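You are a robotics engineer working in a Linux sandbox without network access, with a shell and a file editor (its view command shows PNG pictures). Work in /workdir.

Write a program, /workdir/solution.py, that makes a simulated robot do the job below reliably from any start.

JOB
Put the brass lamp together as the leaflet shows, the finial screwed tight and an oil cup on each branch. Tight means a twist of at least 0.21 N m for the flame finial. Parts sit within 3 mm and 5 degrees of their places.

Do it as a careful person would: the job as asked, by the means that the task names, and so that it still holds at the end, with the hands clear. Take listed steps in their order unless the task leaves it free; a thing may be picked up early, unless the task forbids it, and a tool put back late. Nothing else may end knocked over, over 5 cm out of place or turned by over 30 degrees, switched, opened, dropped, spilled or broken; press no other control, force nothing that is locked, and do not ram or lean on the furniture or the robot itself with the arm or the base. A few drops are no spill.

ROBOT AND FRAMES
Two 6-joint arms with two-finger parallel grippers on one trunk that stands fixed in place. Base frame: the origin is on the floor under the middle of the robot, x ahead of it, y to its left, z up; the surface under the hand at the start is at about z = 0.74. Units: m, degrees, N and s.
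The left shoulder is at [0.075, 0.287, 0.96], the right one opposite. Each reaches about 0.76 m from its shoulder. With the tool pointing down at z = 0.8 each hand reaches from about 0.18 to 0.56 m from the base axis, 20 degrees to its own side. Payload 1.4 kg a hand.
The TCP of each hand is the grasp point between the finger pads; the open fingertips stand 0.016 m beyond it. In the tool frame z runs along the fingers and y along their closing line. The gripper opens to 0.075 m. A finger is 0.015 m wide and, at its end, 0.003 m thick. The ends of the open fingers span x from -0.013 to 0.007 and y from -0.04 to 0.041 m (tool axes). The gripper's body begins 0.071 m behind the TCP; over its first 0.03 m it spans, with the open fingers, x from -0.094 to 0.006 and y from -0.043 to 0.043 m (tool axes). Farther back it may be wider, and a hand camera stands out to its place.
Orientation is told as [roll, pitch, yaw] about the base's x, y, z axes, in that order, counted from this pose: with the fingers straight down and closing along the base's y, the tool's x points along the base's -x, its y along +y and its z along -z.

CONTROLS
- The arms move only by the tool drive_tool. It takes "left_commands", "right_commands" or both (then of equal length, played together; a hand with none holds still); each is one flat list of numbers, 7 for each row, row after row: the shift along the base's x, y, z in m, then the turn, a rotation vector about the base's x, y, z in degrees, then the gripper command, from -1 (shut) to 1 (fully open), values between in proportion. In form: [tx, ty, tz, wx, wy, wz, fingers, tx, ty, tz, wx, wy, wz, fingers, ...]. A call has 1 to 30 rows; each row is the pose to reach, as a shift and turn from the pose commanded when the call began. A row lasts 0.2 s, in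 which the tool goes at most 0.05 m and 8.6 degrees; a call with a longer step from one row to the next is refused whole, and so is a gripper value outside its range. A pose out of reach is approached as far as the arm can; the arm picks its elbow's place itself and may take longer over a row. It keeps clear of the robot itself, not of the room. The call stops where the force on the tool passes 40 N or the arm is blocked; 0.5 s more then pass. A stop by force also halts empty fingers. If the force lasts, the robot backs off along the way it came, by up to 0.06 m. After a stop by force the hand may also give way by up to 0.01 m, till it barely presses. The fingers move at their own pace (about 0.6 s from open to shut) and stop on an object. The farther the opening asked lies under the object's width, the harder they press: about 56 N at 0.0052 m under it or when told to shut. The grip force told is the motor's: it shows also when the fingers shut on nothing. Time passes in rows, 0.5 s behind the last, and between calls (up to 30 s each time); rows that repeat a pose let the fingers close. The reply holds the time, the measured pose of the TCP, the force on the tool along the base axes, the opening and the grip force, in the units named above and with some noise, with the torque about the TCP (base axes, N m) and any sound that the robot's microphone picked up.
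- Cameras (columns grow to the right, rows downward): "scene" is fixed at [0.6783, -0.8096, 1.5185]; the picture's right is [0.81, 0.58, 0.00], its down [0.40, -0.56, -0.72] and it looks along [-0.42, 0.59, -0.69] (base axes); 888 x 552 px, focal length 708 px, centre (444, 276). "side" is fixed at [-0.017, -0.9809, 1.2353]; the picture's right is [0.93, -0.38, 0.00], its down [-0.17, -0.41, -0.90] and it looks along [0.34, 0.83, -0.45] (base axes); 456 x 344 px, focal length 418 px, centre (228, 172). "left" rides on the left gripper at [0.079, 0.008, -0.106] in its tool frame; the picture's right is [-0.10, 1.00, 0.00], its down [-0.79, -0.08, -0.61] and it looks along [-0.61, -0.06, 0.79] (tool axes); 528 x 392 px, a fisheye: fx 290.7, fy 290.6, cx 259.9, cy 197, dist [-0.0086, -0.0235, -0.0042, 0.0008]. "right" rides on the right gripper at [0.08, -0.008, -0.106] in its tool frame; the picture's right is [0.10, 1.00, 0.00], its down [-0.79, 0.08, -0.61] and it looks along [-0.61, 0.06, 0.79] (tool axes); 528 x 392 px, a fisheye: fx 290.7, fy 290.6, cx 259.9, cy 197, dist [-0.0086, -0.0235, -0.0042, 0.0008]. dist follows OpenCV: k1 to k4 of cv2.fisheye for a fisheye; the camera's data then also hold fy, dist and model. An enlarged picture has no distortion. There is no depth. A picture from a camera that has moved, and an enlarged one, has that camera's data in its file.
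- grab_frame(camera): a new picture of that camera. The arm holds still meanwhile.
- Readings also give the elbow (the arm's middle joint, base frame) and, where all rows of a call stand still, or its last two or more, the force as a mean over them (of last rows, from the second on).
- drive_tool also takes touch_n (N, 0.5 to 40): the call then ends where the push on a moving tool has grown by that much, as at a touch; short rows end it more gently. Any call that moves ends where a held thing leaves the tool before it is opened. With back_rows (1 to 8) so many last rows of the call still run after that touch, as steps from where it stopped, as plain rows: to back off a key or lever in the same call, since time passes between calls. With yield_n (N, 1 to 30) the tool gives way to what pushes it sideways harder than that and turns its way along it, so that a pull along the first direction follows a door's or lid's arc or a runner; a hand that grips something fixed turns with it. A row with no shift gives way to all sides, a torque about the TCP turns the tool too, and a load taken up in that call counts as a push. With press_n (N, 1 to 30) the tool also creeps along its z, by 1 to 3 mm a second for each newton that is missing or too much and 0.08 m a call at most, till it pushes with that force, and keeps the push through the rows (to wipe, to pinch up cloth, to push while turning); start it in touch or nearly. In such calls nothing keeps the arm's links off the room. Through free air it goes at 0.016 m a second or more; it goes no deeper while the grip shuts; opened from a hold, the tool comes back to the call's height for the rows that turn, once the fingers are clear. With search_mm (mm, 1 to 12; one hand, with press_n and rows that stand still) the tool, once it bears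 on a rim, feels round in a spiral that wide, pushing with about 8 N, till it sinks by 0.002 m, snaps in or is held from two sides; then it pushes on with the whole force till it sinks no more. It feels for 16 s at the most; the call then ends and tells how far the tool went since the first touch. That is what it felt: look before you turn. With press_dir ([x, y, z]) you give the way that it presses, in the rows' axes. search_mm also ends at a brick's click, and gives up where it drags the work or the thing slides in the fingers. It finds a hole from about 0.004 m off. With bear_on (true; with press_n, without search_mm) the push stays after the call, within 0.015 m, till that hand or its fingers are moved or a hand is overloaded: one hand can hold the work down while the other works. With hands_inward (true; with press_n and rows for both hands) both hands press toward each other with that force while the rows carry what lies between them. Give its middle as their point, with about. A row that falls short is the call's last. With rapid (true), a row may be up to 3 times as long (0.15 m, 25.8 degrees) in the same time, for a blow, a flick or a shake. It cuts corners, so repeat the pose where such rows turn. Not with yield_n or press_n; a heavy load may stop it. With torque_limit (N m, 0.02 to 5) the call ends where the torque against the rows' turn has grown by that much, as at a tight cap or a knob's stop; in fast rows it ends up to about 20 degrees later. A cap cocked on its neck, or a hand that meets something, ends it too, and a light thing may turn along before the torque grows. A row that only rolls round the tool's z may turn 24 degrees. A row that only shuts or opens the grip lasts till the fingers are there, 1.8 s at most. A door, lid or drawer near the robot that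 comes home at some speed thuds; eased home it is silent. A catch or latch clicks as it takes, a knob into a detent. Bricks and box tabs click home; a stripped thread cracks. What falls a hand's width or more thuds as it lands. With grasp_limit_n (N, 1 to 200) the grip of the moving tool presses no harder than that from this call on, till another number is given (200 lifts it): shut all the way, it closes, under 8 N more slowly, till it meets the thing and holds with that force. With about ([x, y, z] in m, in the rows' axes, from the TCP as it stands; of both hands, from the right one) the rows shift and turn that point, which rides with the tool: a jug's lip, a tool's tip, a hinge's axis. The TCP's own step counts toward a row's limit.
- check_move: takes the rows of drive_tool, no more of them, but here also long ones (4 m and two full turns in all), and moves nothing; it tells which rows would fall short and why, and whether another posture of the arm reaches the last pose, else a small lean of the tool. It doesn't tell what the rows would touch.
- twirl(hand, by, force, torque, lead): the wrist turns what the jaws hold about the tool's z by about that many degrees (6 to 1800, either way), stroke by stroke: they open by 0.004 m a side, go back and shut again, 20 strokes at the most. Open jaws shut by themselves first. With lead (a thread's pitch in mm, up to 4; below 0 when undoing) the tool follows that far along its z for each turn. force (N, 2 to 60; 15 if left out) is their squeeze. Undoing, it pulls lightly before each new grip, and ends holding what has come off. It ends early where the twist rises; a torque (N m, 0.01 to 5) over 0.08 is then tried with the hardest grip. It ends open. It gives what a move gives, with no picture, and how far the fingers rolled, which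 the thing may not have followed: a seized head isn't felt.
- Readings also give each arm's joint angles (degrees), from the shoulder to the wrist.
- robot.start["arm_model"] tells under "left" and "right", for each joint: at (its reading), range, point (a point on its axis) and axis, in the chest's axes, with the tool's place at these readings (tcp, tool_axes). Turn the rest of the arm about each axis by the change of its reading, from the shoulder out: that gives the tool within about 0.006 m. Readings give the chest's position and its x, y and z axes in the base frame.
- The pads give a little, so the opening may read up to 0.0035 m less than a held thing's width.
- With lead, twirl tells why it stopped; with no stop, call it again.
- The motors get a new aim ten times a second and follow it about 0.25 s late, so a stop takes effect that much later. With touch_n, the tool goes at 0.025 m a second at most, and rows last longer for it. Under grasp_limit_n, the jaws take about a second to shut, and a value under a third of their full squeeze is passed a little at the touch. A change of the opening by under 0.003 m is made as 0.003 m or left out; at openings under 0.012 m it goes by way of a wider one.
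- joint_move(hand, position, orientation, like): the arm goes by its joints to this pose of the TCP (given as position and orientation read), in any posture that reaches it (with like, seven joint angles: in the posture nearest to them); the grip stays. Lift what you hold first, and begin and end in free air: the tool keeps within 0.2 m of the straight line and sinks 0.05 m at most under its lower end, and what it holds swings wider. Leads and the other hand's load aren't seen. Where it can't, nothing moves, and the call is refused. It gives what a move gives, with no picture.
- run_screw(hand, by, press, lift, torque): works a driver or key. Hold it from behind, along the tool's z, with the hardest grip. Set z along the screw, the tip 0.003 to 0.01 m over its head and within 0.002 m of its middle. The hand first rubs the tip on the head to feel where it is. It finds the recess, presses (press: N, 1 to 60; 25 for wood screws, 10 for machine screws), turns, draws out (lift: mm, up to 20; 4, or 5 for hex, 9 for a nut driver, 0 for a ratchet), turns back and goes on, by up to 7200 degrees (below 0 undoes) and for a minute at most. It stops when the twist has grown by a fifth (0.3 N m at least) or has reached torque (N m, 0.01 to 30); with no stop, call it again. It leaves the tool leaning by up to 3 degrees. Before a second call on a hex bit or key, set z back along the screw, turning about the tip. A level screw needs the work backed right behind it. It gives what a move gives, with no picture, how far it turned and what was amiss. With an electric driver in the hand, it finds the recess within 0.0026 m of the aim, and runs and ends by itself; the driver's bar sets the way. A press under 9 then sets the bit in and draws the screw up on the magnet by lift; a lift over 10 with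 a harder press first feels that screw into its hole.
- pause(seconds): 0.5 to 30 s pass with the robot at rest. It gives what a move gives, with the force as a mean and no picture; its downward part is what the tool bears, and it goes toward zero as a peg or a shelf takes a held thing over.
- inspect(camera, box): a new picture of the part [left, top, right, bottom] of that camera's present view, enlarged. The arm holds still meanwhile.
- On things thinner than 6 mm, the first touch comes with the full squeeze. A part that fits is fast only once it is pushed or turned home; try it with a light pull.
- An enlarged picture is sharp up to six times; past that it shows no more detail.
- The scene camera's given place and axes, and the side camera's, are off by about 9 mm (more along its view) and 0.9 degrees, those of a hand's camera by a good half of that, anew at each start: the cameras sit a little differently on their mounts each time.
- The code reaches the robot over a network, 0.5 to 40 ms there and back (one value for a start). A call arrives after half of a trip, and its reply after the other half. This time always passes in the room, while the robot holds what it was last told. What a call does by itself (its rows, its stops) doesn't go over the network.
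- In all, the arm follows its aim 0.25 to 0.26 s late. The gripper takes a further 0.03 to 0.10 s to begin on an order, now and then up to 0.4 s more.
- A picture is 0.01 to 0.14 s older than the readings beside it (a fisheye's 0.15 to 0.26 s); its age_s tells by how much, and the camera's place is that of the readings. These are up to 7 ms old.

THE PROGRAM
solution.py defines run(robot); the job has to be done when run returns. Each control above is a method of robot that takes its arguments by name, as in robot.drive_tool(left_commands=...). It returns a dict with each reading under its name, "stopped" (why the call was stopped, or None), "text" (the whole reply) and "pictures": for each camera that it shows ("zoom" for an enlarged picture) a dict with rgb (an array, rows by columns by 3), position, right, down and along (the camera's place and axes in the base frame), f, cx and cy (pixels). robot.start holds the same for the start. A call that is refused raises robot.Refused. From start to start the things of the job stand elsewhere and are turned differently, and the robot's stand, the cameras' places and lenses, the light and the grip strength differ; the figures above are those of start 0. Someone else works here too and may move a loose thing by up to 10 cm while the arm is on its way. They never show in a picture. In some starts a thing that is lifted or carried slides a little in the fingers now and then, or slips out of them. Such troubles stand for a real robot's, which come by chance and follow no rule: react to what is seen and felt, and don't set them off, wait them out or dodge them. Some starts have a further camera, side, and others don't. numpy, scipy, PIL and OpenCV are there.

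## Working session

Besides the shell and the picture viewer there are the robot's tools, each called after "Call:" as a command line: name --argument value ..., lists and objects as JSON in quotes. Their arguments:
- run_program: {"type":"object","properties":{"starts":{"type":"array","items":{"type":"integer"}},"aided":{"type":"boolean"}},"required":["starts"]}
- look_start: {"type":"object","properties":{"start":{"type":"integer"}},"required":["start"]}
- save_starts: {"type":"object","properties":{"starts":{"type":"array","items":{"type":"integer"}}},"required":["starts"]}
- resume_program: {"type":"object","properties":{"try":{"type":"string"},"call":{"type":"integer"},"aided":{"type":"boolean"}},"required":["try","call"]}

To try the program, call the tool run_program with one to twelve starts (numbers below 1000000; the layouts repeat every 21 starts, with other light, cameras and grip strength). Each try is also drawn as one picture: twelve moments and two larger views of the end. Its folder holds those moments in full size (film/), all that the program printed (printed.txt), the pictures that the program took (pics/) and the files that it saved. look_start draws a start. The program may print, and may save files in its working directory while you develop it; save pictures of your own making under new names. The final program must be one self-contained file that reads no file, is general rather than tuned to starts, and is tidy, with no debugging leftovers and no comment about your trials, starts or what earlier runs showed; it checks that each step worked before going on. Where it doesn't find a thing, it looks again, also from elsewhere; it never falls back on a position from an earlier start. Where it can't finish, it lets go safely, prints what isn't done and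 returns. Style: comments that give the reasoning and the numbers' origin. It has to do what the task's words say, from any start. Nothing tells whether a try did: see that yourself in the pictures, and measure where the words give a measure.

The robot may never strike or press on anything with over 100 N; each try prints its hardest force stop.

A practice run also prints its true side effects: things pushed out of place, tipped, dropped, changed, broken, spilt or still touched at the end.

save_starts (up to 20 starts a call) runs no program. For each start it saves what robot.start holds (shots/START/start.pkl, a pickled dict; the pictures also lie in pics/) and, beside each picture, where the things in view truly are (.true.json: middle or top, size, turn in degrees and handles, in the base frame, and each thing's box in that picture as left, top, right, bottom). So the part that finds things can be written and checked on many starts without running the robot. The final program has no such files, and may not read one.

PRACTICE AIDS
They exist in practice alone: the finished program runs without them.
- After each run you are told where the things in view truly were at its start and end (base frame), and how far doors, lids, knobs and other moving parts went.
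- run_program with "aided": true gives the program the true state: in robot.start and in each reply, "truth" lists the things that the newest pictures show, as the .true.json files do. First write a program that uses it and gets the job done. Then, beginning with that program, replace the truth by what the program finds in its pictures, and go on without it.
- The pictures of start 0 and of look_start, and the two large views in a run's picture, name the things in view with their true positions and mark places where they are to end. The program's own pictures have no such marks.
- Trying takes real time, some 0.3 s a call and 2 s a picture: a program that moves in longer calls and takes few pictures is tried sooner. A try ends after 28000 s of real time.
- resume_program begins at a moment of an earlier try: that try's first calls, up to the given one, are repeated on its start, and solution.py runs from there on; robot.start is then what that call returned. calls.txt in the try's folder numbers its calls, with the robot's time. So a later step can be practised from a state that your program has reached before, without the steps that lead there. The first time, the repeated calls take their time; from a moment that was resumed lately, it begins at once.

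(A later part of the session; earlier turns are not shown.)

```bash
cd /workdir/src; cat kin.py view.py shapes.py dims.py models.py
```

```text
import copy

import cv2
import numpy as np
from scipy.spatial import ConvexHull, cKDTree
from scipy.spatial.transform import Rotation

TABLE = 0.74                        # height of the table top, from the task
UP = np.array([0.0, 0.0, 1.0])
DOWN = np.diag([-1.0, 1.0, -1.0])   # the tool's axes at orientation [0, 0, 0]
SIDES = ('left', 'right')


class Trouble(Exception):
    """A step did not work out. The caller may try it another way."""


# --- Poses: 4 x 4 matrices, alone or in stacks ---------------------------------------------------------------

def norm(v):
    return np.linalg.norm(v, axis=-1)


def unit(v):
    v = np.asarray(v, float)
    return v / (norm(v)[..., None] + 1e-12)


def rot(v):
    """Rotation matrix of a rotation vector in radians."""
    v = np.asarray(v, float)
    a = np.sqrt((v * v).sum(-1))[..., None, None] + 1e-9
    K = np.zeros(v.shape + (3,))
    K[..., [2, 0, 1], [1, 2, 0]], K[..., [1, 2, 0], [2, 0, 1]] = v, -v
    return np.eye(3) + np.sin(a) / a * K + (1 - np.cos(a)) / (a * a) * (K @ K)


def rotvec(R):
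    return Rotation.from_matrix(R).as_rotvec()


def turn(axis, degrees):
    return rot(unit(axis) * np.radians(degrees)[..., None])


def angle(a, b):
    """Degrees between two directions."""
    return np.degrees(np.arccos(np.clip((unit(a) * unit(b)).sum(-1), -1, 1)))


def heading(v):
    return np.degrees(np.arctan2(v[..., 1], v[..., 0]))


def pose(R=np.eye(3), p=(0, 0, 0)):
    T = np.zeros(np.broadcast_shapes(np.shape(R)[:-2], np.shape(p)[:-1]) + (4, 4))
    T[..., :3, :3], T[..., :3, 3], T[..., 3, 3] = R, p, 1
    return T


def inv(T):
    back = np.swapaxes(T[..., :3, :3], -1, -2)
    return pose(back, -(back @ T[..., :3, 3:])[..., 0])


def apply(T, points):
    """The points (one, or a list) as each of the poses carries them."""
    points = np.asarray(points)
    return points @ np.swapaxes(T[..., :3, :3], -1, -2) + (T[..., None, :3, 3] if points.ndim > 1 else T[..., :3, 3])


def shifted(T, by):
    return pose(T[..., :3, :3], T[..., :3, 3] + by)


def about(point, R):
    """The turn R about a point."""
    return pose(R, point - R @ point)


def tilted(azimuth, tilt):
    """The tool leaning by tilt from straight down, its fingers toward azimuth and its camera underneath."""
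    return turn(UP, azimuth) @ turn([0, -1, 0], tilt) @ DOWN


# --- The arms' geometry, in closed form: lengths and joint ranges as robot.start['arm_model'] gives them -----

SHOULDER = {'left': np.array([0.06, 0.3, 0.96]), 'right': np.array([0.06, -0.3, 0.96])}
MIRROR = {'left': -1.0, 'right': 1.0}
UPPER, FORE, FORE_BEND, WRIST = 0.264, 0.2523, np.radians(13.76), 0.074
TCP = np.array([0.044, 0.0, 0.1663])        # from the wrist's middle, in tool axes
Q_LOW = np.array([-148, -88, 2, -88, 2, -118.0])
Q_HIGH = np.array([173, 118, 175, 88, 178, 118.0])


def forward(side, q):
    """For six joint angles: the tool's pose, a point on each joint's axis, and these axes."""
    s = MIRROR[side]
    a = np.moveaxis(np.radians(q), -1, 0)[..., None]
    out = np.cos(a[0]) * [1, 0, 0] + np.sin(a[0]) * [0, s, 0]
    across = np.cross(UP, out)

    def link(pitch):
        return out * np.sin(pitch) + UP * np.cos(pitch)

    shoulder = SHOULDER[side] + 0.02 * out
    elbow = shoulder + UPPER * link(a[1])
    knuckle = elbow + FORE * link(a[1] + a[2] - FORE_BEND)
    u, w = link(a[1] + a[2] + a[3]), link(a[1] + a[2] + a[3] + np.pi / 2)
    wrist = knuckle + WRIST * u
    z = u * np.sin(a[4]) + s * across * np.cos(a[4])
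    x = w * np.cos(a[5]) + s * np.cross(z, w) * np.sin(a[5])
    R = np.stack([x, np.cross(z, x), z], -1)
    return (pose(R, wrist + R @ TCP), np.stack([SHOULDER[side] + 0 * out, shoulder, elbow, knuckle, wrist, wrist], -2),
            np.stack([UP + 0 * out, across, across, across, w, z], -2))


def inverse(side, T):
    """Joint angles for a tool pose, and the room left: degrees to a joint's end or mm to full stretch."""
    s = MIRROR[side]
    R = T[..., :3, :3]
    W = T[..., :3, 3] - R @ TCP - SHOULDER[side]
    out = unit(W * [1, 1, 0])
    x, z = R[..., 0], R[..., 2]
    sideways = np.arcsin(np.clip((z * np.cross(UP, out)).sum(-1), -1, 1))
    pitch = np.arctan2((z * out).sum(-1), z[..., 2])
    pitch = np.where(pitch < -np.pi / 3, pitch + 2 * np.pi, pitch)
    w = out * np.cos(pitch)[..., None] - UP * np.sin(pitch)[..., None]
    roll = np.arctan2((x * np.cross(z, w)).sum(-1), (x * w).sum(-1))
    r, v = norm(W[..., :2]) - 0.02 - WRIST * np.sin(pitch), W[..., 2] - WRIST * np.cos(pitch)
    span = np.hypot(r, v)
    bend = np.arccos(np.clip((span ** 2 - UPPER ** 2 - FORE ** 2) / (2 * UPPER * FORE), -1, 1))
    lift = np.arctan2(r, v) - np.arctan2(FORE * np.sin(bend), UPPER + FORE * np.cos(bend))
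    q = np.degrees(np.stack([s * np.arctan2(W[..., 1], W[..., 0]), lift, bend + FORE_BEND,
                             pitch - lift - bend - FORE_BEND, np.pi / 2 - s * sideways, s * roll], -1))
    return q, np.minimum(np.minimum(q - Q_LOW, Q_HIGH - q).min(-1), (UPPER + FORE - span) * 1000)


def read_pose(reply, side):
    R = Rotation.from_euler('xyz', reply[side + '_orientation'], degrees=True).as_matrix() @ DOWN
    return pose(R, reply[side + '_position'])
from kin import *


class View:
    """One picture with its lens."""

    def __init__(self, pic):
        self.rgb = pic['rgb']
        self.h, self.w = self.rgb.shape[:2]
        U, _, Vt = np.linalg.svd(np.stack([pic['right'], pic['down'], pic['along']], 1))
        self.read = pose(U @ Vt, pic['position'])
        self.f, self.c = pic['f'], np.array([pic['cx'], pic['cy']])
        self.dist = pic.get('dist')
        if self.dist is None:
            self.c = self.c - 0.5
        self.levels = []

    def level(self, k):
        """The picture, smoothed against grain and halved k times."""
        while len(self.levels) <= k:
            self.levels.append(cv2.pyrDown(self.levels[-1]) if self.levels else
                               cv2.GaussianBlur(self.rgb.astype(np.float32), (0, 0), 0.8))
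        return self.levels[k]

    def project(self, P):
        """Pixels of points given in the camera's axes."""
        if self.dist is None:
            return P[..., :2] / np.maximum(P[..., 2:], 1e-3) * self.f + self.c
        r = np.hypot(P[..., 0], P[..., 1]) + 1e-9
        a = np.minimum(np.arctan2(r, P[..., 2]), 1.45)
        k, b = self.dist, a * a
        return P[..., :2] * (self.f * a * (1 + b * (k[0] + b * (k[1] + b * (k[2] + b * k[3])))) / r)[..., None] + self.c

    def rays(self, px):
        m = (np.asarray(px, float) - self.c) / self.f
        if self.dist is not None:
            d = np.hypot(m[..., 0], m[..., 1]) + 1e-9
            a, k = d, self.dist
            for _ in range(8):
                b = a * a
                a = np.minimum(d / (1 + b * (k[0] + b * (k[1] + b * (k[2] + b * k[3])))), 1.45)
            m = m * (np.tan(a) / d)[..., None]
        v = np.concatenate([m, np.ones_like(m[..., :1])], -1)
        return v / np.linalg.norm(v, axis=-1, keepdims=True)
from view import *

BRASS, HOLE, CREASE, PLAIN = range(4)


class Shape:
    """A solid made of convex pieces, with the sharp edges that show inside its outline."""

    def __init__(self, kind=BRASS):
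        self.kind = kind
        self.pts, self.hulls, self.lines = np.zeros((0, 3)), [], []
        self.planes = self.cloud = None
        self.mouth = np.inf

    def points(self, mm):
        mm = np.asarray(mm, float)
        index = len(self.pts) + np.arange(mm.size // 3).reshape(mm.shape[:-1])
        self.pts = np.vstack([self.pts, mm.reshape(-1, 3) / 1000])
        return index

    def piece(self, mm):
        self.hulls.append(self.points(mm).ravel())
        return self

    def lathe(self, profile, at=(0, 0), n=36):
        """A turned body from (radius, height) pairs, cut into convex pieces at its hollows."""
        rings = self.points([circle(r, z, n, at) for r, z in profile])
        d = np.diff(np.array(profile, float), axis=0)
        hollows = 1 + np.flatnonzero(d[:-1, 0] * d[1:, 1] - d[:-1, 1] * d[1:, 0] < 0)
        cuts = [0, *hollows, len(profile) - 1]
        self.hulls += [rings[a:b + 1].ravel() for a, b in zip(cuts, cuts[1:])]
        return self

    def edge(self, mm, kind, facing=1):
        """A closed sharp edge, counter-clockwise from above, on a face that looks up (1) or down (-1)."""
        i = self.points(mm)[::facing]
        self.lines.append(np.stack([i, np.roll(i, -1), 0 * i + kind, 0 * i + facing], 1))
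        return self

    def finish(self):
        self.lines = np.vstack(self.lines) if self.lines else np.zeros((0, 4), int)
        self.centre = (self.pts.min(0) + self.pts.max(0)) / 2
        self.radius = np.linalg.norm(self.pts - self.centre, axis=1).max()
        self.detail = 0.0015 if self.kind == PLAIN else self.radius / 14
        return self

    def bounds(self):
        """Supporting planes of each piece: its own faces where they are few, else an even choice of them."""
        if self.planes is None:
            planes, balls = [], []
            for h in self.hulls:
                P = self.pts[h]
                hull = ConvexHull(P, qhull_options='QJ')
                tri = P[hull.simplices]
                area = np.linalg.norm(np.cross(tri[:, 1] - tri[:, 0], tri[:, 2] - tri[:, 0]), axis=1)
                normals = hull.equations[:, :3]
                chosen, near = [], np.full(len(normals), -1.0)
                for _ in range(48):
                    chosen.append(normals[np.argmax((1 - near) * area ** 0.25)])
                    near = np.maximum(near, normals @ chosen[-1])
                N = np.array(chosen)
                planes.append(np.column_stack([N, (P @ N.T).max(0)]))
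                c = (P.min(0) + P.max(0)) / 2
                balls.append([*c, np.linalg.norm(P - c, axis=1).max()])
            self.planes, self.balls = np.array(planes), np.array(balls)
        return self.planes, self.balls

    def skin(self):
        """Points about 2 mm apart on the surface. The mouths of the bowls stay open."""
        if self.cloud is None:
            step, found = max(0.002, self.radius / 25), []
            for h in self.hulls:
                hull = ConvexHull(self.pts[h], qhull_options='QJ')
                for corners in self.pts[h][hull.simplices]:
                    if np.abs(corners[:, 2] - self.mouth).max() > 0.0003:
                        n = int(norm(corners - np.roll(corners, 1, 0)).max() / step * 1.5) + 1
                        i, j = np.triu_indices(n + 1)
                        found.append(np.stack([i, j - i, n - j], 1) / n @ corners)
            found = np.vstack(found)
            self.cloud = found[np.unique(np.rint(found / step), axis=0, return_index=True)[1]]
        return self.cloud

    def hides(self, eye, X, margin):
        """Which of the points X the shape, grown by margin, hides from the eye (all in its own axes)."""
        out = np.zeros(len(X), bool)
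        D = X - eye
        L2 = (D * D).sum(1)
        c = self.centre - eye
        t = np.clip(D @ c / L2, 0, 1)
        if not (np.linalg.norm(D * t[:, None] - c, axis=1) < self.radius + margin).any():
            return out
        planes, balls = self.bounds()
        C = balls[:, :3] - eye
        along = D @ C.T
        t = np.clip(along / L2[:, None], 0, 1)
        i, h = np.nonzero((C * C).sum(1) - 2 * t * along + t * t * L2[:, None] < (balls[:, 3] + margin) ** 2)
        room = (planes[..., 3] + margin - planes[..., :3] @ eye)[h]
        rate = np.einsum('ijk,ik->ij', planes[h, :, :3], D[i])
        t = room / np.where(np.abs(rate) < 1e-12, 1e-12, rate)
        enter = np.where(rate < 0, t, 0).max(1)
        leave = np.where(rate >= 0, t, 1).min(1)
        out[i[enter < leave]] = True
        return out

    def flat(self, T, size):
        """Outline polygons and mask as a pinhole camera aimed at the shape sees them; T: shape in the camera."""
        P = apply(T, self.pts)
        z = unit(apply(T, self.centre))
        x = unit(np.cross([0, 1, 0], z))
        Q = P @ np.stack([x, np.cross(z, x), z], 1)
        U = Q[:, :2] / np.maximum(Q[:, 2:], 0.01)
        U -= U.min(0)
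        U = (U * (size / U.max()) + 4).astype(np.float32)
        mask = np.zeros((size + 9, size + 9), np.uint8)
        loops = [h[cv2.convexHull(U[h], returnPoints=False)[:, 0]] for h in self.hulls]
        fixed = (U * 16).astype(np.int32)
        for loop in loops:
            cv2.fillConvexPoly(mask, fixed[loop], 1, cv2.LINE_8, 4)
        return P, U, loops, mask

    def contour(self, view, T, count, ends=False):
        """About count points of the outline and as many again, at most, of the sharp edges.

        Gives their ends and share along the model's edges, their pixels, outward normals and kinds."""
        P, U, loops, mask = self.flat(T, 360)
        a, b = np.concatenate(loops), np.concatenate([np.roll(loop, -1) for loop in loops])
        i, t = spaced(np.linalg.norm(U[b] - U[a], axis=1), 1300 / count)
        a, b = a[i], b[i]
        d = U[b] - U[a]
        out = d[:, ::-1] * [1, -1] / np.linalg.norm(d, axis=1, keepdims=True)
        probe = np.rint(U[a] + d * t[:, None] + 2.0 * out).astype(int)
        keep = mask[probe[:, 1], probe[:, 0]] == 0
        a, b, t = a[keep], b[keep], t[keep]
        kind = np.full(len(a), self.kind)
        if len(self.lines):
            eye = inv(T)[:3, 3]
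            sight = eye - self.pts[self.lines[:, 0]]
            L = self.lines[sight[:, 2] * self.lines[:, 3] > 0.12 * np.linalg.norm(sight, axis=1)]
            if len(L):
                i, u = spaced(np.linalg.norm(U[L[:, 1]] - U[L[:, 0]], axis=1), 1000 / count)
                L = L[i]
                X = self.pts[L[:, 0]] * (1 - u[:, None]) + self.pts[L[:, 1]] * u[:, None]
                keep = ~self.hides(eye, X + np.outer(L[:, 3], [0, 0, 0.0004]), -0.0003)
                a, b = np.concatenate([a, L[keep, 1]]), np.concatenate([b, L[keep, 0]])
                t, kind = np.concatenate([t, 1 - u[keep]]), np.concatenate([kind, L[keep, 2]])
        D = P[b] - P[a]
        X = P[a] + D * t[:, None]
        px = view.project(X)
        d = view.project(X + 0.01 * D) - px
        normal = d[:, ::-1] * [1, -1] / (np.linalg.norm(d, axis=1, keepdims=True) + 1e-12)
        if ends: return a, b, t, px, normal, kind  # DEV
        return self.pts[a] * (1 - t[:, None]) + self.pts[b] * t[:, None], px, normal, kind


def spaced(lengths, step):
    """Evenly spaced places along a chain of edges: edge numbers and shares."""
    ends = np.cumsum(lengths)
    s = np.arange(step / 2, ends[-1], step)
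    i = np.searchsorted(ends, s)
    return i, 1 - (ends[i] - s) / lengths[i]


def circle(r, z, n=36, at=(0, 0)):
    a = np.arange(n) * 2 * np.pi / n
    return np.stack([at[0] + r * np.cos(a), at[1] + r * np.sin(a), 0 * a + z], 1)


def ball(r, n=60):
    z = 1 - (2 * np.arange(n) + 1) / n
    a = np.arange(n) * 2.399963
    return r * np.stack([np.sqrt(1 - z * z) * np.cos(a), np.sqrt(1 - z * z) * np.sin(a), z], 1)


def rounded_box(low, high, r):
    low, high = np.array(low, float), np.array(high, float)
    corner = np.array([[1, 0, 0], [0, 1, 0], [0, 0, 1], [.71, .71, 0], [.71, 0, .71], [0, .71, .71], [.58, .58, .58]])
    signs = np.array([[x, y, z] for x in (-1, 1) for y in (-1, 1) for z in (-1, 1)])
    return (low + high) / 2 + signs[:, None] * ((high - low) / 2 - r + r * corner)


def lobed(shape, levels, floor):
    """A five-lipped bowl. Each level: height, and the radii 0, 3, 12, 24 and 36 degrees from a lip."""
    angles = np.radians([0, 3, 12, 24, 36, 48, 60, 69] + 72 * np.arange(5)[:, None]).ravel()
    rings = []
    for z, *radii in levels:
        r = np.tile(np.array(radii)[[0, 1, 2, 3, 4, 3, 2, 1]], 5)
        rings.append(np.stack([r * np.cos(angles), r * np.sin(angles), 0 * r + z], 1))
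    index = shape.points(rings)
    base = shape.points([circle(r, z, 20) for r, z in floor]).ravel()
    shape.hulls.append(np.concatenate([base, index.reshape(-1, 5, 8)[:, :, 2:7].ravel()]))
    shape.hulls += [index[:, np.arange(8 * k - 2, 8 * k + 3)].ravel() for k in range(5)]
    shape.mouth = levels[-1][0] / 1000
    return shape.edge(rings[-1], CREASE)
DIMS = {
 'foot': [(74.7, 2.3), (74.89, 6.68), (64.0, 8.0), (61.0, 11.0), (60.01, 15.62), (48.25, 20.61), (34.14, 26.34), (19.0, 32.0), (19.0, 36.0), (22.48, 37.03), (21.05, 40.52)],
 'rod': [(3.97, 41.0), (3.98, 205.0), (3.97, 205.2), (3.8, 217.31), (2.93, 219.0)],
 'dish': [(10.0, 0.0), (27.0, 1.6), (41.0, 4.6), (49.94, 10.5), (50.07, 11.01), (12.0, 19.0), (11.0, 20.0), (4.48, 20.0)],
 'stout': [(10.46, -0.0), (11.48, 1.69), (9.9, 4.91), (7.25, 7.48), (11.09, 9.63), (10.05, 10.93), (16.59, 14.87), (19.36, 17.52), (4.52, 40.0)],
 'slim': [(10.47, -0.0), (11.48, 1.68), (8.04, 7.71), (7.9, 9.88), (11.04, 12.0), (8.74, 13.87), (11.25, 18.67), (13.19, 22.27), (4.52, 50.0)],
 'ring': [(28.99, 18.0), (12.14, 24.8), (4.83, 4.52)],
 'bead': [(9.88, 0.0), (13.37, 1.97), (14.94, 5.01), (14.91, 7.0), (4.56, 14.0)],
 'bowl': [(12.0, 0.0), (29.8, 3.3), (9.37, 42.0, 42.84, 39.36, 38.55, 38.44), (16.86, 51.26, 50.64, 44.49, 42.68, 42.9), (12.0, 25.0), (11.0, 26.0), (4.46, 26.0)],
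 'cup': [(11.61, 0.0), (12.21, 0.61), (8.72, 6.55), (8.38, 10.02), (15.78, 12.91), (16.14, 18.5, 19.59, 18.91, 18.99, 17.5), (28.0, 25.07, 24.86, 22.39, 21.48, 21.6), (3.8, 0.0)],
 'finial': [(11.65, -0.0), (13.06, 1.35), (12.85, 9.94), (7.67, 14.34), (6.08, 16.29), (5.88, 20.66), (6.5, 19.21), (15.14, 29.41), (15.51, 33.55), (10.54, 45.83), (0.83, 58.39), (3.0, 0.6), (4.47, 0.0)],
 'branch': [(5.91, 4.39, 16.0), (-3.83, 9.8, 5.78, 16.44), (4.98,), (3.87, 14.08), (10.59, 25.03), (15.86, 26.89), (26.6, 25.51), (36.23, 8.67), (45.08, 7.28), (54.52, 8.06), (59.06, 13.95), (59.91,), (6.0, 16.71), (9.93, 19.62), (9.95, 21.72), (3.97, 28.61), (2.6, 30.66), (19.79, 15.34, 6.99, 1.42)],
 'finger': [(16.0, 4.79, -4.66, 0.0, 1.8, 1.8), (14.4, 6.33, -6.33, -0.24, 2.72, 2.31), (-12.92, 6.59, -30.9, 0.69, 6.58, 4.0), (-35.0, 6.9, -52.97, 1.97, 14.29, 6.0), (-56.0, 8.22, -85.0, 2.88, 20.8, 10.0)],
}
from shapes import *
from dims import DIMS


def mirrored(half, height):
    return list(half) + [(r, height - z) for r, z in half[::-1]]


def bore(s, r, height):
    return s.edge(circle(r, height, 24), HOLE).edge(circle(r, 0, 24), HOLE, -1)


def build(name, d):
    s = Shape(PLAIN if name in ('rod', 'finger') else BRASS)
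    if name == 'foot':
        s.lathe(d, n=48).edge(circle(*d[-1]), CREASE)
    elif name == 'rod':
        s.lathe(d, n=24)
    elif name == 'dish':
        bore(s.lathe(d[:5], n=48).lathe([(d[5][0], 9), *d[5:7]]), d[7][0], 20).edge(circle(*d[4], 48), CREASE)
        s.mouth = d[4][1] / 1000
    elif name in ('stout', 'slim'):
        h = 40 if name == 'stout' else 50
        bore(s.lathe(mirrored(d[:-1], h)), d[-1][0], h)
    elif name == 'bead':
        bore(s.lathe(mirrored(d[:-1], 14)[:4] + mirrored(d[:-1], 14)[5:]), d[-1][0], 14)
    elif name == 'ring':
        (R, h), (r0, r1), (w, b) = d
        bore(s.lathe([(R, 0), (R, h)], n=48), b, h).edge(circle(R, h, 48), CREASE)
        for k in range(4):
            s.edge(np.array([[r0, -w, h], [r1, -w, h], [r1, w, h], [r0, w, h]]) @ turn(UP, 90 * k).T, HOLE)
    elif name == 'bowl':
        bore(lobed(s, d[2:4], d[:2]).lathe([(d[4][0], 16), *d[4:6]]), d[6][0], 26)
    elif name == 'cup':
        lobed(s.lathe(d[:4], n=24), d[5:7], d[3:5]).edge(circle(d[7][0], 0, 24), HOLE, -1)
    elif name == 'finial':
        s.lathe(d[:6]).edge(circle(d[12][0], 0, 24), HOLE, -1)
        t, c = d[11]
        s.piece([[sx * (w - k), sy * (t - c + k), z - k * (i == 4)] for i, (w, z) in enumerate(d[6:11])
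                 for k in (0, c) for sx in (-1, 1) for sy in (-1, 1)])
    elif name == 'branch':
        (a, b, depth), (x0, x1, w, h), (r,) = d[:3]
        s.piece(rounded_box((-a, -b, -depth), (a, b, 0), 1.2)).piece(rounded_box((x0, -w, 0), (x1, w, h), 1.5))
        joints = [s.points(ball(r) + [x, 0, z]) for x, z in d[3:11]]
        s.hulls += [np.concatenate(pair) for pair in zip(joints, joints[1:])]
        at = (d[11][0], 0)
        s.lathe(d[12:15], at, 24).lathe([(d[15][0], d[14][1]), *d[15:17]], at, 16)
        x, z, r, t = d[17]
        s.piece([circle(r, y, 16)[:, [0, 2, 1]] + [x, 0, z] for y in (-t, t)])
    elif name == 'finger':
        cuts = [s.points([[front, gap, z], [back, gap, z], [back, gap + u, z], [front, gap + t, z]])
                for z, front, back, gap, t, u in d]
        s.hulls += [np.concatenate(pair) for pair in zip(cuts, cuts[1:])]
    return s.finish()


def flipped(shape):
    """The mirror image across the plane y = 0."""
    s = Shape(shape.kind)
    s.pts, s.hulls = shape.pts * [1, -1, 1], shape.hulls
    return s.finish()


SHAPE = {name: build(name, d) for name, d in DIMS.items()}
SHAPE['thumb'] = flipped(SHAPE['finger'])
SHAPE['tip'] = Shape(PLAIN).lathe([(4.0, 185), *DIMS['rod'][2:]], n=24).finish()
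SHAPE['palm'] = Shape(PLAIN).piece(rounded_box((-100, -62, -85), (12, 62, -50), 1)).finish()


def jaws(width):
    """Both fingers at an opening, as one shape."""
    s = Shape(PLAIN)
    for sign in (1, -1):
        s.hulls += [len(s.pts) + h for h in SHAPE['finger'].hulls]
        s.pts = np.vstack([s.pts, (SHAPE['finger'].pts + [0, width / 2, 0]) * [1, sign, 1]])
    return s.finish()
```

```bash
cd /workdir/src; cat belief.py edges.py dev.py arm.py
```

```text
from models import *


# --- What is known of every pose, and how well ---------------------------------------------------------------

def doubt(shift, degrees, axes=np.eye(3)):
    """Covariance of a pose from its doubts (m, degrees) along the given axes."""
    C = np.zeros((6, 6))
    C[:3, :3] = axes * np.square(shift) @ axes.T
    C[3:, 3:] = axes * np.square(np.radians(degrees)) @ axes.T
    return C


def lever(r):
    """How the small motion (shift, turn) of one point shows at another, r away on the same body."""
    J = np.eye(6)
    J[:3, 3:] = [[0, r[2], -r[1]], [-r[2], 0, r[0]], [r[1], -r[0], 0]]
    return J


def difference(T, base):
    return np.concatenate([T[:3, 3] - base[:3, 3], rotvec(T[:3, :3] @ base[:3, :3].T)])


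def nudged(T, x):
    return pose(rot(x[3:]) @ T[:3, :3], T[:3, 3] + x[:3])


class Belief:
    """One Kalman filter over the cameras, the arms' errors and the parts.

    A picture only tells where a thing is against its camera. The filter shares each such reading out, so
    that a look at a known part also corrects the arm that carries the camera."""

    def __init__(self):
        self.members, self.cov = [], np.zeros((0, 0))

    def enrol(self, member, size):
        self.members.append(member)
        self.cov = np.pad(self.cov, (0, size))
        return slice(len(self.cov) - size, len(self.cov))

    def against(self, frame, other, at):
        """How the frame moves against the other (or the room) at a point, for each unknown."""
        return frame.motion(at) - (other.motion(at) if other else 0)

    def spread(self, frame, other, at):
        H = self.against(frame, other, at)
        return H @ self.cov @ H.T

    def learn(self, frame, other, T, A, b):
        """Take in a reading: near the pose T, the frame's log likelihood has slope b and curvature A."""
        seen = inv(other.T) @ T
        moved = np.zeros(len(self.cov))
        for _ in range(3):
            H = self.against(frame, other, frame.T[:3, 3])
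            gain = self.cov @ H.T @ np.linalg.inv(np.eye(6) + A @ H @ self.cov @ H.T)
            step = gain @ (b + A @ (difference(other.T @ seen, frame.T) + H @ moved)) - moved
            moved += step
            for member in self.members:
                member.nudge(step[member.index])
        self.cov = self.cov - gain @ A @ H @ self.cov
        self.cov = (self.cov + self.cov.T) / 2


class Frame:
    """A pose that rides on a parent frame, or stands in the room."""

    def __init__(self, belief, T, cov, parent=None):
        self.belief, self.index = belief, belief.enrol(self, 6)
        self.put(T, cov, parent)

    @property
    def T(self):
        return self.parent.T @ self.local if self.parent else self.local

    def axes(self):
        return np.kron(np.eye(2), self.parent.T[:3, :3] if self.parent else np.eye(3))

    def put(self, T, cov, parent=None):
        """Forget the past: the frame is at T with that doubt, both in base axes."""
        self.parent, self.local = parent, inv(parent.T) @ T if parent else T.copy()
        self.belief.cov[self.index] = self.belief.cov[:, self.index] = 0
        self.loosen(cov)

    def loosen(self, cov):
        self.belief.cov[self.index, self.index] += self.axes().T @ cov @ self.axes()

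    def nudge(self, x):
        self.local = nudged(self.local, x)

    def motion(self, at):
        J = self.parent.motion(at) if self.parent else np.zeros((6, len(self.belief.cov)))
        J[:, self.index] = lever(at - self.T[:3, 3]) @ self.axes()
        return J
from belief import *
from dev import *


# --- Fitting a shape to the edges in a picture ---------------------------------------------------------------

def brassiness(rgb):
    """Brass takes the blue out of whatever it mirrors, even the dark table; nothing else near it does."""
    return np.log((rgb[..., 1] + 5) / (rgb[..., 2] + 5))


def edge_score(inner, outer, step, kind):
    """How well a change of colour suits an edge of that kind, 0 to 1. step: the change right at the place."""
    light = (inner.sum(-1) + outer.sum(-1)) / 6 + 25
    sharp = np.sqrt((step * step).sum(-1)) / light
    sharp = sharp / (sharp + 0.12)
    b = brassiness(inner)
    within = np.clip(0.5 + 2.5 * b, 0.35, 1)    # never nothing: at a grazing angle brass looks white
    brass = within * (0.55 + 0.45 * np.clip((b - brassiness(outer)) / 0.35, -0.6, 1))
    hole = np.clip((outer[..., 1] - inner[..., 1]) / light * 2.5, 0, 1)
    return sharp * np.choose(kind, [brass, hole, 0.6 * within, 0.8])


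class Trace:
    """The edges of one shape in one picture, pulled from a first guess onto what the picture shows.

    camera and guess are poses in the base frame, cov is the doubt of the guess against the camera, and
    hidden(eye, points) tells which points other things hide."""
    POINTS = 110        # along a whole outline
    READINGS = 25       # errors of neighbouring points go together: an outline is worth about so many
    SLACK = 0.0002      # m: how far the real edges lie off the drawn shapes

    def __init__(self, view, camera, shape, guess, cov, hidden):
        self.view, self.camera, self.shape, self.hidden = view, camera, shape, hidden
        self.guess, self.cov, self.T = guess, cov, guess
        self.quality = self.surprise = self.share = 0.0

    def draw(self):
        """Lay out points along the visible edges; false if there are too few."""
        view, seen = self.view, inv(self.camera) @ self.T
        centre = apply(seen, self.shape.centre)
        if centre[2] < 0.02:
            return False
        X, px, normal, kind = self.shape.contour(view, seen, self.POINTS)
        keep = (px > 2).all(1) & (px < [view.w - 3, view.h - 3]).all(1)
        if keep.any():
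            keep[keep] = ~self.hidden(self.camera[:3, 3], apply(self.T, X[keep]))
        self.X, self.px, self.normal, self.kind = X[keep], px[keep], normal[keep], kind[keep]
        self.share = keep.mean()
        self.scale = view.f / np.linalg.norm(centre)
        self.sigma = np.hypot(0.35, self.SLACK * self.scale)
        return keep.sum() > 11

    def probe(self, reach):
        """Score the picture along each point's normal, reach pixels either way, and keep the peaks."""
        k = int(np.clip(np.ceil(np.log2(reach / 12)), 0, 3))
        n = int(np.ceil(reach / 2 ** k)) + 3
        s = np.arange(-n, n + 1.0)
        at = (self.px[:, None] / 2 ** k + self.normal[:, None] * s[:, None]).astype(np.float32)
        line = cv2.remap(self.view.level(k), at[..., 0], at[..., 1], cv2.INTER_LINEAR,
                         borderMode=cv2.BORDER_REPLICATE)
        step = line[:, 3:-1] - line[:, 1:-3]
        score = edge_score(line[:, :-4], line[:, 4:], step, self.kind[:, None])
        g = np.sqrt((step * step).sum(-1))
        before, here, after = g[:, :-2], g[:, 1:-1], g[:, 2:]
        peak = (here >= before) & (here > after)
        self.score = score[:, 1:-1] * peak
        self.place = (s[3:-3] + 0.5 * (before - after) / np.where(peak, before - 2 * here + after, 1e9)) * 2 ** k
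        self.grain = 2 ** k

    def offsets(self):
        """How far the points are now from where they were drawn, and how that changes with the pose."""
        world = apply(self.T, self.X)
        P = (world - self.camera[:3, 3]) @ self.camera[:3, :3]
        px = self.view.project(P[:, None] + 1e-5 * np.eye(4, 3))
        slope = np.einsum('ij,njk->nki', self.camera[:3, :3], (px[:, :3] - px[:, 3:]) / 1e-5)
        return px[:, 3] - self.px, np.concatenate([slope, np.cross((world - self.T[:3, 3])[:, None], slope)], 2)

    def match(self, width):
        """Pair each point with the best peak about width pixels near; gives slopes, gaps and weights."""
        moved, slope = self.offsets()
        width = max(width, 1.2 * self.grain, 2 * self.sigma)
        gap = self.place - (moved * self.normal).sum(1)[:, None]
        pull = self.score / (1 + (gap / width) ** 2) ** 2
        best = np.arange(len(gap)), pull.argmax(1)
        self.gap, self.found = gap[best], self.score[best]
        weight = pull[best] * self.READINGS / self.POINTS / max(self.sigma, 0.3 * width) ** 2
        return np.einsum('nk,nki->ni', self.normal, slope), self.gap, weight

    def solve(self, J, gap, weight, swell=0.0):
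        """One step of least squares between the gaps and the first guess.

        The whole outline may be swollen by some pixels, so a thin thing's width says little of its distance."""
        self.A, b = J.T @ (J * weight[:, None]), J.T @ (weight * gap)
        if swell:
            alike = weight * (self.kind != CREASE)
            share = J.T @ alike / (alike.sum() + swell ** -2)
            self.A, b = self.A - np.outer(share, J.T @ alike), b - share * (alike @ gap)
        before = difference(self.T, self.guess)
        pull = np.linalg.solve(np.eye(6) + self.A @ self.cov, b + self.A @ before)
        after = self.cov @ pull
        self.T, self.b, self.surprise = nudged(self.guess, after), pull, float(pull @ after)

    def shift(self, by):
        """Move the shape so that its outline shifts by so many pixels."""
        for _ in range(2):
            moved, slope = self.offsets()
            weight = 1 / len(moved) / (1 + 0.0005 * self.scale) ** 2
            self.solve(slope.reshape(-1, 6), (by - moved).ravel(), np.full(moved.size, weight))

    def refine(self, reaches):
        """Draw, match and solve, looking ever less far (m) for the edges. Gives the share borne out."""
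        self.quality = 0.0
        for reach in reaches:
            if not self.draw():
                return 0.0
            reach = max(reach * self.scale, 3.0)
            self.probe(reach)
            for share in (0.6, 0.35, 0.2):
                self.solve(*self.match(share * reach), 0.6 * self.sigma)
        self.match(0)
        self.quality = float(np.mean(np.clip(self.found / 0.3, 0, 1) * (np.abs(self.gap) < 1 + 1.6 * self.sigma)))
        return self.quality

    def slide(self, reach):
        """The best few shifts of the whole outline within reach pixels."""
        detail = min(self.shape.detail * self.scale, reach / 5)
        k = int(np.clip(np.floor(np.log2(max(detail, 1))), 0, 3))
        n = int(np.ceil(reach / 2 ** k))
        at = np.rint(self.px / 2 ** k).astype(int)
        low, pad = at.min(0), n + 3
        high = at.max(0) + 2 * pad + 1
        image = cv2.copyMakeBorder(self.view.level(k), pad, pad + 1, pad, pad + 1, cv2.BORDER_REPLICATE)
        image = image[low[1]:high[1], low[0]:high[0]]
        at = at - low + pad
        steps = np.array([[1, 0], [1, 1], [0, 1], [-1, 1], [-1, 0], [-1, -1], [0, -1], [1, -1]])
        way = np.rint(np.arctan2(self.normal[:, 1], self.normal[:, 0]) * 4 / np.pi).astype(int) % 8
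        total = np.zeros((2 * n + 1, 2 * n + 1), np.float32)
        for w, kind in set(zip(way, self.kind)):
            mine = at[(way == w) & (self.kind == kind)]
            (x0, y0), (x1, y1), (dx, dy) = mine.min(0) - n - 1, mine.max(0) + n + 2, steps[w]
            inner, outer = image[y0 - dy:y1 - dy, x0 - dx:x1 - dx], image[y0 + dy:y1 + dy, x0 + dx:x1 + dx]
            along = image[y0 + dx:y1 + dx, x0 - dy:x1 - dy] - image[y0 - dx:y1 - dx, x0 + dy:x1 + dy]
            step = outer - inner
            a, b = (step * step).sum(-1), (along * along).sum(-1)
            score = (edge_score(inner, outer, step, kind) * a / (a + 2 * b + 4)).astype(np.float32)
            score = (score + cv2.dilate(score, np.ones((3, 3)))) / 2
            for x, y in mine - [x0, y0]:
                total += score[y - n:y + n + 1, x - n:x + n + 1]
        grid = np.arange(-n, n + 1) * 2.0 ** k
        total = total * (1 - 0.2 * (grid ** 2 + grid[:, None] ** 2) / reach ** 2)
        y, x = np.nonzero(total >= cv2.dilate(total, np.ones((5, 5))))
        order = np.argsort(-total[y, x])[:3]
        return [np.array([grid[x[i]], grid[y[i]]]) for i in order if total[y[i], x[i]] > 0.6 * total.max()]

    @property
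    def worth(self):
        """Quality, less a toll for lying far outside the doubt of the guess."""
        return self.quality - 0.01 * max(self.surprise - 8, 0)

    def search(self, starts=()):
        """The best fit within the doubt of the guess, begun from the guess and from any further poses."""
        best = copy.copy(self)
        for T in (self.guess, *starts):
            self.T = T
            if not self.draw():
                continue
            slope = self.offsets()[1].mean(0)
            reach = 3.5 * np.sqrt(np.linalg.eigvalsh(slope @ self.cov @ slope.T)[-1] + 1e-9)
            near = reach < max(0.002 * self.scale, 3)
            for by in [None] if near else self.slide(min(reach + 2, 250)):
                trial = copy.copy(self)
                if by is not None:
                    trial.shift(by)
                trial.refine((0.002, 0.001) if near and not starts else (0.003, 0.002, 0.001))
                best = trial if trial.worth > best.worth else best
                if best.worth > 0.85:
                    return best
        return best
import os, time, cv2, numpy as np
np.set_printoptions(precision=1, suppress=True, linewidth=170)
class DEV:
    f = None; n = 0; calls = 0; on = True; t0 = time.time(); pics = True; dump = False
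def log(*a):
    if not DEV.on: return
    if DEV.f is None: DEV.f = open('log.txt', 'w')
    print('%4d' % DEV.calls, *[round(float(x), 2) if isinstance(x, (float, np.floating)) else x for x in a], file=DEV.f, flush=True)
def show(t, name, need):
    if not DEV.on: return
    DEV.n += 1
    d = (t.T[:3, 3] - t.guess[:3, 3]) * 1000
    log('   fit#%d %s %s q %.2f sur %.0f share %.2f' % (DEV.n, getattr(t.view, 'name', ''), name, t.quality, t.surprise, t.share), d, '' if t.worth >= need else 'REJECTED')
    if DEV.dump and t.view.dist is None and name!='jaws' and t.scale>2500:
        import pickle; os.makedirs('dump',exist_ok=True); v=t.view
        pickle.dump(dict(name=name,png=cv2.imencode('.png',v.rgb)[1],f=v.f,c=v.c,C=t.camera,T=t.T,q=t.quality,cam=v.name,solids=getattr(t.hidden,'solids',None)),open('dump/%04d.pkl'%DEV.n,'wb'))
    if not DEV.pics or not hasattr(t, 'px') or not len(t.px): return
    import copy
    t = copy.copy(t)
    if not t.draw(): return
    t.probe(4); t.match(0)
    c = (t.px.min(0) + t.px.max(0)) / 2; h = np.ptp(t.px, axis=0).max() * .7 + 8; s = 300 / (2 * h)
    im = cv2.warpAffine(t.view.rgb[:, :, ::-1].copy(), np.array([[s, 0, 150 - c[0] * s], [0, s, 150 - c[1] * s]]), (300, 300))
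    for p, g, f in zip(t.px, t.gap, t.found):
        ok = f > 0.15 and abs(g) < 1 + 1.6 * t.sigma
        cv2.circle(im, tuple(np.rint(((p - c) * s + 150) * 16).astype(int)), 16, (0, 255, 0) if ok else (255, 0, 255), -1, cv2.LINE_AA, 4)
    os.makedirs('fits', exist_ok=True); cv2.imwrite('fits/%04d.jpg' % DEV.n, im, [cv2.IMWRITE_JPEG_QUALITY, 85])
class Counted:
    def __init__(self, robot): self.robot = robot; self.start = robot.start; self.Refused = robot.Refused; self.truth = robot.start.get('truth')
    def __getattr__(self, name):
        def call(**kw):
            r = getattr(self.robot, name)(**kw); DEV.calls += 1; self.last = r
            if 'ound' in r.get('text', ''): log('SOUND', [l for l in r['text'].split('\n') if 'ound' in l])
            return r
        return call
from edges import *


# --- The arms ------------------------------------------------------------------------------------------------

def finger_balls():
    """Balls that fill one finger, as x, y, z, radius in m, with y counted from the middle of the shut jaws."""
    cuts = np.array(DIMS['finger'])[::-1]
    balls = []
    for z in (14.8, 12.5, 9.5, 6, 2, -3, -9, -16, -24, -33, -43, -53):
        front, back, gap, thick = (np.interp(z, cuts[:, 0], cuts[:, k]) for k in range(1, 5))
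        r = thick / 2
        count = int((front - back - 2 * r) / max(3, 1.6 * r)) + 2
        balls += [(x, gap + r, z, r) for x in np.linspace(front - r, back + r, count)]
    return np.array(balls) / 1000


FINGER_BALLS = finger_balls()
# The rails and the motor of the gripper, then the camera on its stalk; the task gives the outer measures.
PALM_BALLS = np.array([(x, y, -72, 15) for x in (-81, -56, -31, -6) for y in (-35, -12, 12, 35)]
                      + [(-44, 0, z, 36) for z in (-108, -138, -168)] + [(-82, 0, -105, 20)]
                      + [(x, 0, -117, 10) for x in (0, 16, 32, 48, 64)] + [(85, 0, -115, 20)]) / 1000
TIPS = np.tile(FINGER_BALLS[:, 2] > -0.03, 2)
SHUT_BALLS = np.vstack([FINGER_BALLS, FINGER_BALLS * [1, -1, 1, 1], PALM_BALLS])
JAW = np.r_[np.repeat([0.5, -0.5], len(FINGER_BALLS)), np.zeros(len(PALM_BALLS))]


def hand_balls(T, width):
    """Centres and radii of the gripper's balls at given poses and openings: the two fingers first."""
    return apply(T, SHUT_BALLS[:, :3]) + (np.asarray(width)[..., None] * JAW)[..., None] * T[..., None, :3, 1], SHUT_BALLS[:, 3]


def link_balls(side, q):
    """Centres and radii of balls round the links, sized from pictures of the robot."""
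    _, points, axes = forward(side, q)
    _, shoulder, elbow, knuckle, wrist, _ = np.moveaxis(points, -2, 0)
    balls = [(wrist, 0.042), (wrist - 0.065 * axes[..., 4, :], 0.046), (knuckle, 0.052), (elbow, 0.058)]
    balls += [(elbow + (knuckle - elbow) * t, 0.05) for t in (0.2, 0.4, 0.6, 0.8)]
    balls += [(shoulder + (elbow - shoulder) * t, r) for t, r in ((0, 0.055), (0.27, 0.044), (0.52, 0.042), (0.77, 0.042))]
    return np.stack([c for c, _ in balls], -2), np.array([r for _, r in balls])


def between(poses, shift, degrees):
    """The way from the first pose through the others, in steps of at most that shift (m) and turn."""
    rows = []
    for here, ahead in zip(poses, poses[1:]):
        step = difference(ahead, here)
        count = int(max(norm(step[:3]) / shift, np.degrees(norm(step[3:])) / degrees)) + 1
        rows += [nudged(here, step * k / count) for k in range(1, count + 1)]
    return rows


class Arm:
    """One arm: its motion, and its true tool pose T as the filter's correction of the reading."""
    # Doubts of the joints' zeros, of the gripper's seat on the wrist, and of the sag and play that change as
    # the arm moves. The task puts the whole at some millimetres and 2 to 6 degrees.
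    ZEROS, SEAT, PLAY = np.radians(0.8), doubt(0.004, 3), doubt(0.001, 0.25)
    # Degrees by which each link is measured to trail its aim. In the first joint, which no weight holds to one
    # side, part of that is backlash: the readings do not show it, though it is 2.5 mm at the tool.
    FRICTION, BACKLASH = np.array([0.27, 0.23, 0.23, 0.22, 0.16, 0.15]), 0.15

    def __init__(self, bench, side):
        self.bench, self.side = bench, side
        self.index, self.errors = bench.belief.enrol(self, 18), np.zeros(18)
        self.loose = slice(self.index.stop - 6, self.index.stop)
        blocks = np.eye(6) * self.ZEROS ** 2, self.SEAT, self.PLAY
        bench.belief.cov[self.index, self.index] = sum(np.kron(np.diag(k), C) for k, C in zip(np.eye(3), blocks))
        self.read = self.command = read_pose(bench.robot.start, side)
        self.swivel = inverse(side, self.read)[0][0]
        self.note(bench.robot.start)
        self.opening, self.sag = self.width, np.zeros(6)
        self.held = self.pad = None
        self.lens = View(bench.robot.start['pictures'][side])
        self.camera = Frame(bench.belief, self.lens.read, doubt(0.0045, 0.3), self)

    def basis(self, q):
        """How each of the errors moves the tool at these joint angles."""
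        T, points, axes = forward(self.side, q)
        return np.hstack([np.vstack([np.cross(axes, T[:3, 3] - points).T, axes.T]),
                          np.kron(np.eye(2), T[:3, :3]), np.eye(6)])

    def nudge(self, x):
        self.errors = self.errors + x
        self.T = nudged(self.read, self.slopes @ self.errors)

    def motion(self, at):
        J = np.zeros((6, len(self.bench.belief.cov)))
        J[:, self.index] = lever(at - self.T[:3, 3]) @ self.slopes
        return J

    def loosen(self, cov):
        self.bench.belief.cov[self.loose, self.loose] += cov

    def note(self, reply):
        """Take in a reading. What was learned of the sag and play fades over about 0.1 m or 30 degrees."""
        self.width, self.force = reply[self.side + '_grip_width'], np.array(reply[self.side + '_contact_force'])
        self.q = inverse(self.side, read_pose(reply, self.side))[0]
        self.q[0] = self.swivel = np.clip(self.swivel, self.q[0] - self.BACKLASH, self.q[0] + self.BACKLASH)
        before, self.read = self.read, forward(self.side, self.q)[0]
        self.slopes = self.basis(self.q)
        moved = difference(self.read, before)
        moved = norm(moved[:3]) / 0.1 + norm(moved[3:]) / 0.5
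        kept = np.exp(-moved)
        self.bench.belief.cov[self.loose] *= kept
        self.bench.belief.cov[:, self.loose] *= kept
        backlash = self.slopes[:, 0] * np.radians(self.BACKLASH) * (min(moved / 0.01, 1) * 0.3 + 0.5 * (1 - kept))
        self.loosen((1 - kept ** 2) * self.PLAY + np.outer(backlash, backlash))
        self.nudge(np.r_[np.zeros(12), (kept - 1) * self.errors[12:]])

    def reach(self, T):
        """Joint angles and room left for true tool poses, taking the arm's error to be as it is here."""
        return inverse(self.side, T @ inv(self.T) @ self.read)

    def posed(self, q):
        return forward(self.side, q)[0] @ inv(self.read) @ self.T

    def aim(self, T):
        """The reading at which the tool truly has the pose T."""
        return nudged(T, -self.basis(self.reach(T)[0]) @ self.errors)

    def balls(self, q=None, width=None):
        """Centres and radii of the balls of the hand and the links, now or at given joint angles."""
        hand = hand_balls(self.T if q is None else self.posed(q), self.width if width is None else width)
        links = link_balls(self.side, self.q if q is None else q)
        return np.concatenate([hand[0], links[0]], -2), np.r_[hand[1], links[1]]

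    def play(self, poses, **options):
        """Command the poses in turn, in rows that keep within 0.05 m and 8.6 degrees, and come to rest:
        the arm trails by 0.25 s, and a picture may be as much older than its readings."""
        rows = between([self.command, *poses], 0.045, 7.5)
        rows += rows[-1:] * 2
        while rows:
            steps = np.array([difference(T, self.command) for T in rows[:30]])
            steps = steps[:np.argmax(np.append(norm(steps[:, 3:]) > 2.5, True))]
            grip = np.full(len(steps), np.clip(self.opening / 0.0375 - 1, -1, 1))
            numbers = np.column_stack([steps[:, :3], np.degrees(steps[:, 3:]), grip]).ravel().tolist()
            reply = self.bench.note(self.bench.robot.drive_tool(**{self.side + '_commands': numbers}, **options))
            self.command, rows = rows[len(steps) - 1], rows[len(steps):]
            # A row that falls short leaves the command where the tool is, and the reply does not say so.
            astray = difference(self.read, self.command)
            if reply['stopped'] or norm(astray[:3]) > 0.018 + norm(self.force) / 300 or norm(astray[3:]) > 0.17:
                log('astray', self.side, reply['stopped'], astray * 1000, self.force, self.q)  # DEV
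                self.command = read_pose(reply, self.side)
                raise Trouble(f'the {self.side} arm was stopped or fell short')

    def steer(self, q, free=True):
        """Go through the postures, each joint aimed ahead by its friction and above by its sag.

        The sag is learned only in free air; in touch, what the tool falls short by tells the push."""
        way = np.clip(np.diff(q, axis=0, prepend=[self.q]) / 0.15, -1, 1)
        aims = q - self.sag + self.FRICTION * way
        for swivel in q[:, 0]:
            self.swivel = np.clip(self.swivel, swivel - self.BACKLASH, swivel + self.BACKLASH)
        self.play(forward(self.side, aims)[0])
        if free:
            behind = self.q - aims[-1]
            trust = (0.8 if len(q) > 4 else 0.4) * (np.abs(way[-1]) == 1)
            self.sag += trust * (behind + self.FRICTION * way[-1] - self.sag)
            self.sag = np.clip(self.sag, behind - 2 * self.FRICTION, behind + 2 * self.FRICTION)

    def follow(self, poses, pace=0.015, free=True):
        """Go straight from one true pose to the next, at most pace (m) in a row."""
        q, room = inverse(self.side, np.array(between([self.read, *map(self.aim, poses)], pace, 330 * pace)))
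        if room.min() < min(-1, room[0]):
            raise Trouble(f'a pose is out of the {self.side} arm\'s reach')
        self.steer(q, free)

    def settle(self, T, within, tries=4):
        """Go to a pose close by, and again if the tool is not within so many m of it."""
        for _ in range(tries):
            error = difference(T, self.T)
            if norm(error[:3]) < within and norm(error[3:]) < 0.008 + within * 4:
                return
            self.follow([T])
            log('      settle', difference(T, self.T) * 1000, self.sag * 10)  # DEV

    def relax(self):
        """Stop pushing: aim the arm at where it is."""
        self.steer(self.q[None], free=False)

    def grip(self, opening, force=None):
        """Set the opening; with a force, shut on a thing."""
        self.opening = opening
        self.play([self.command], **({'grasp_limit_n': force} if force else {}))
```

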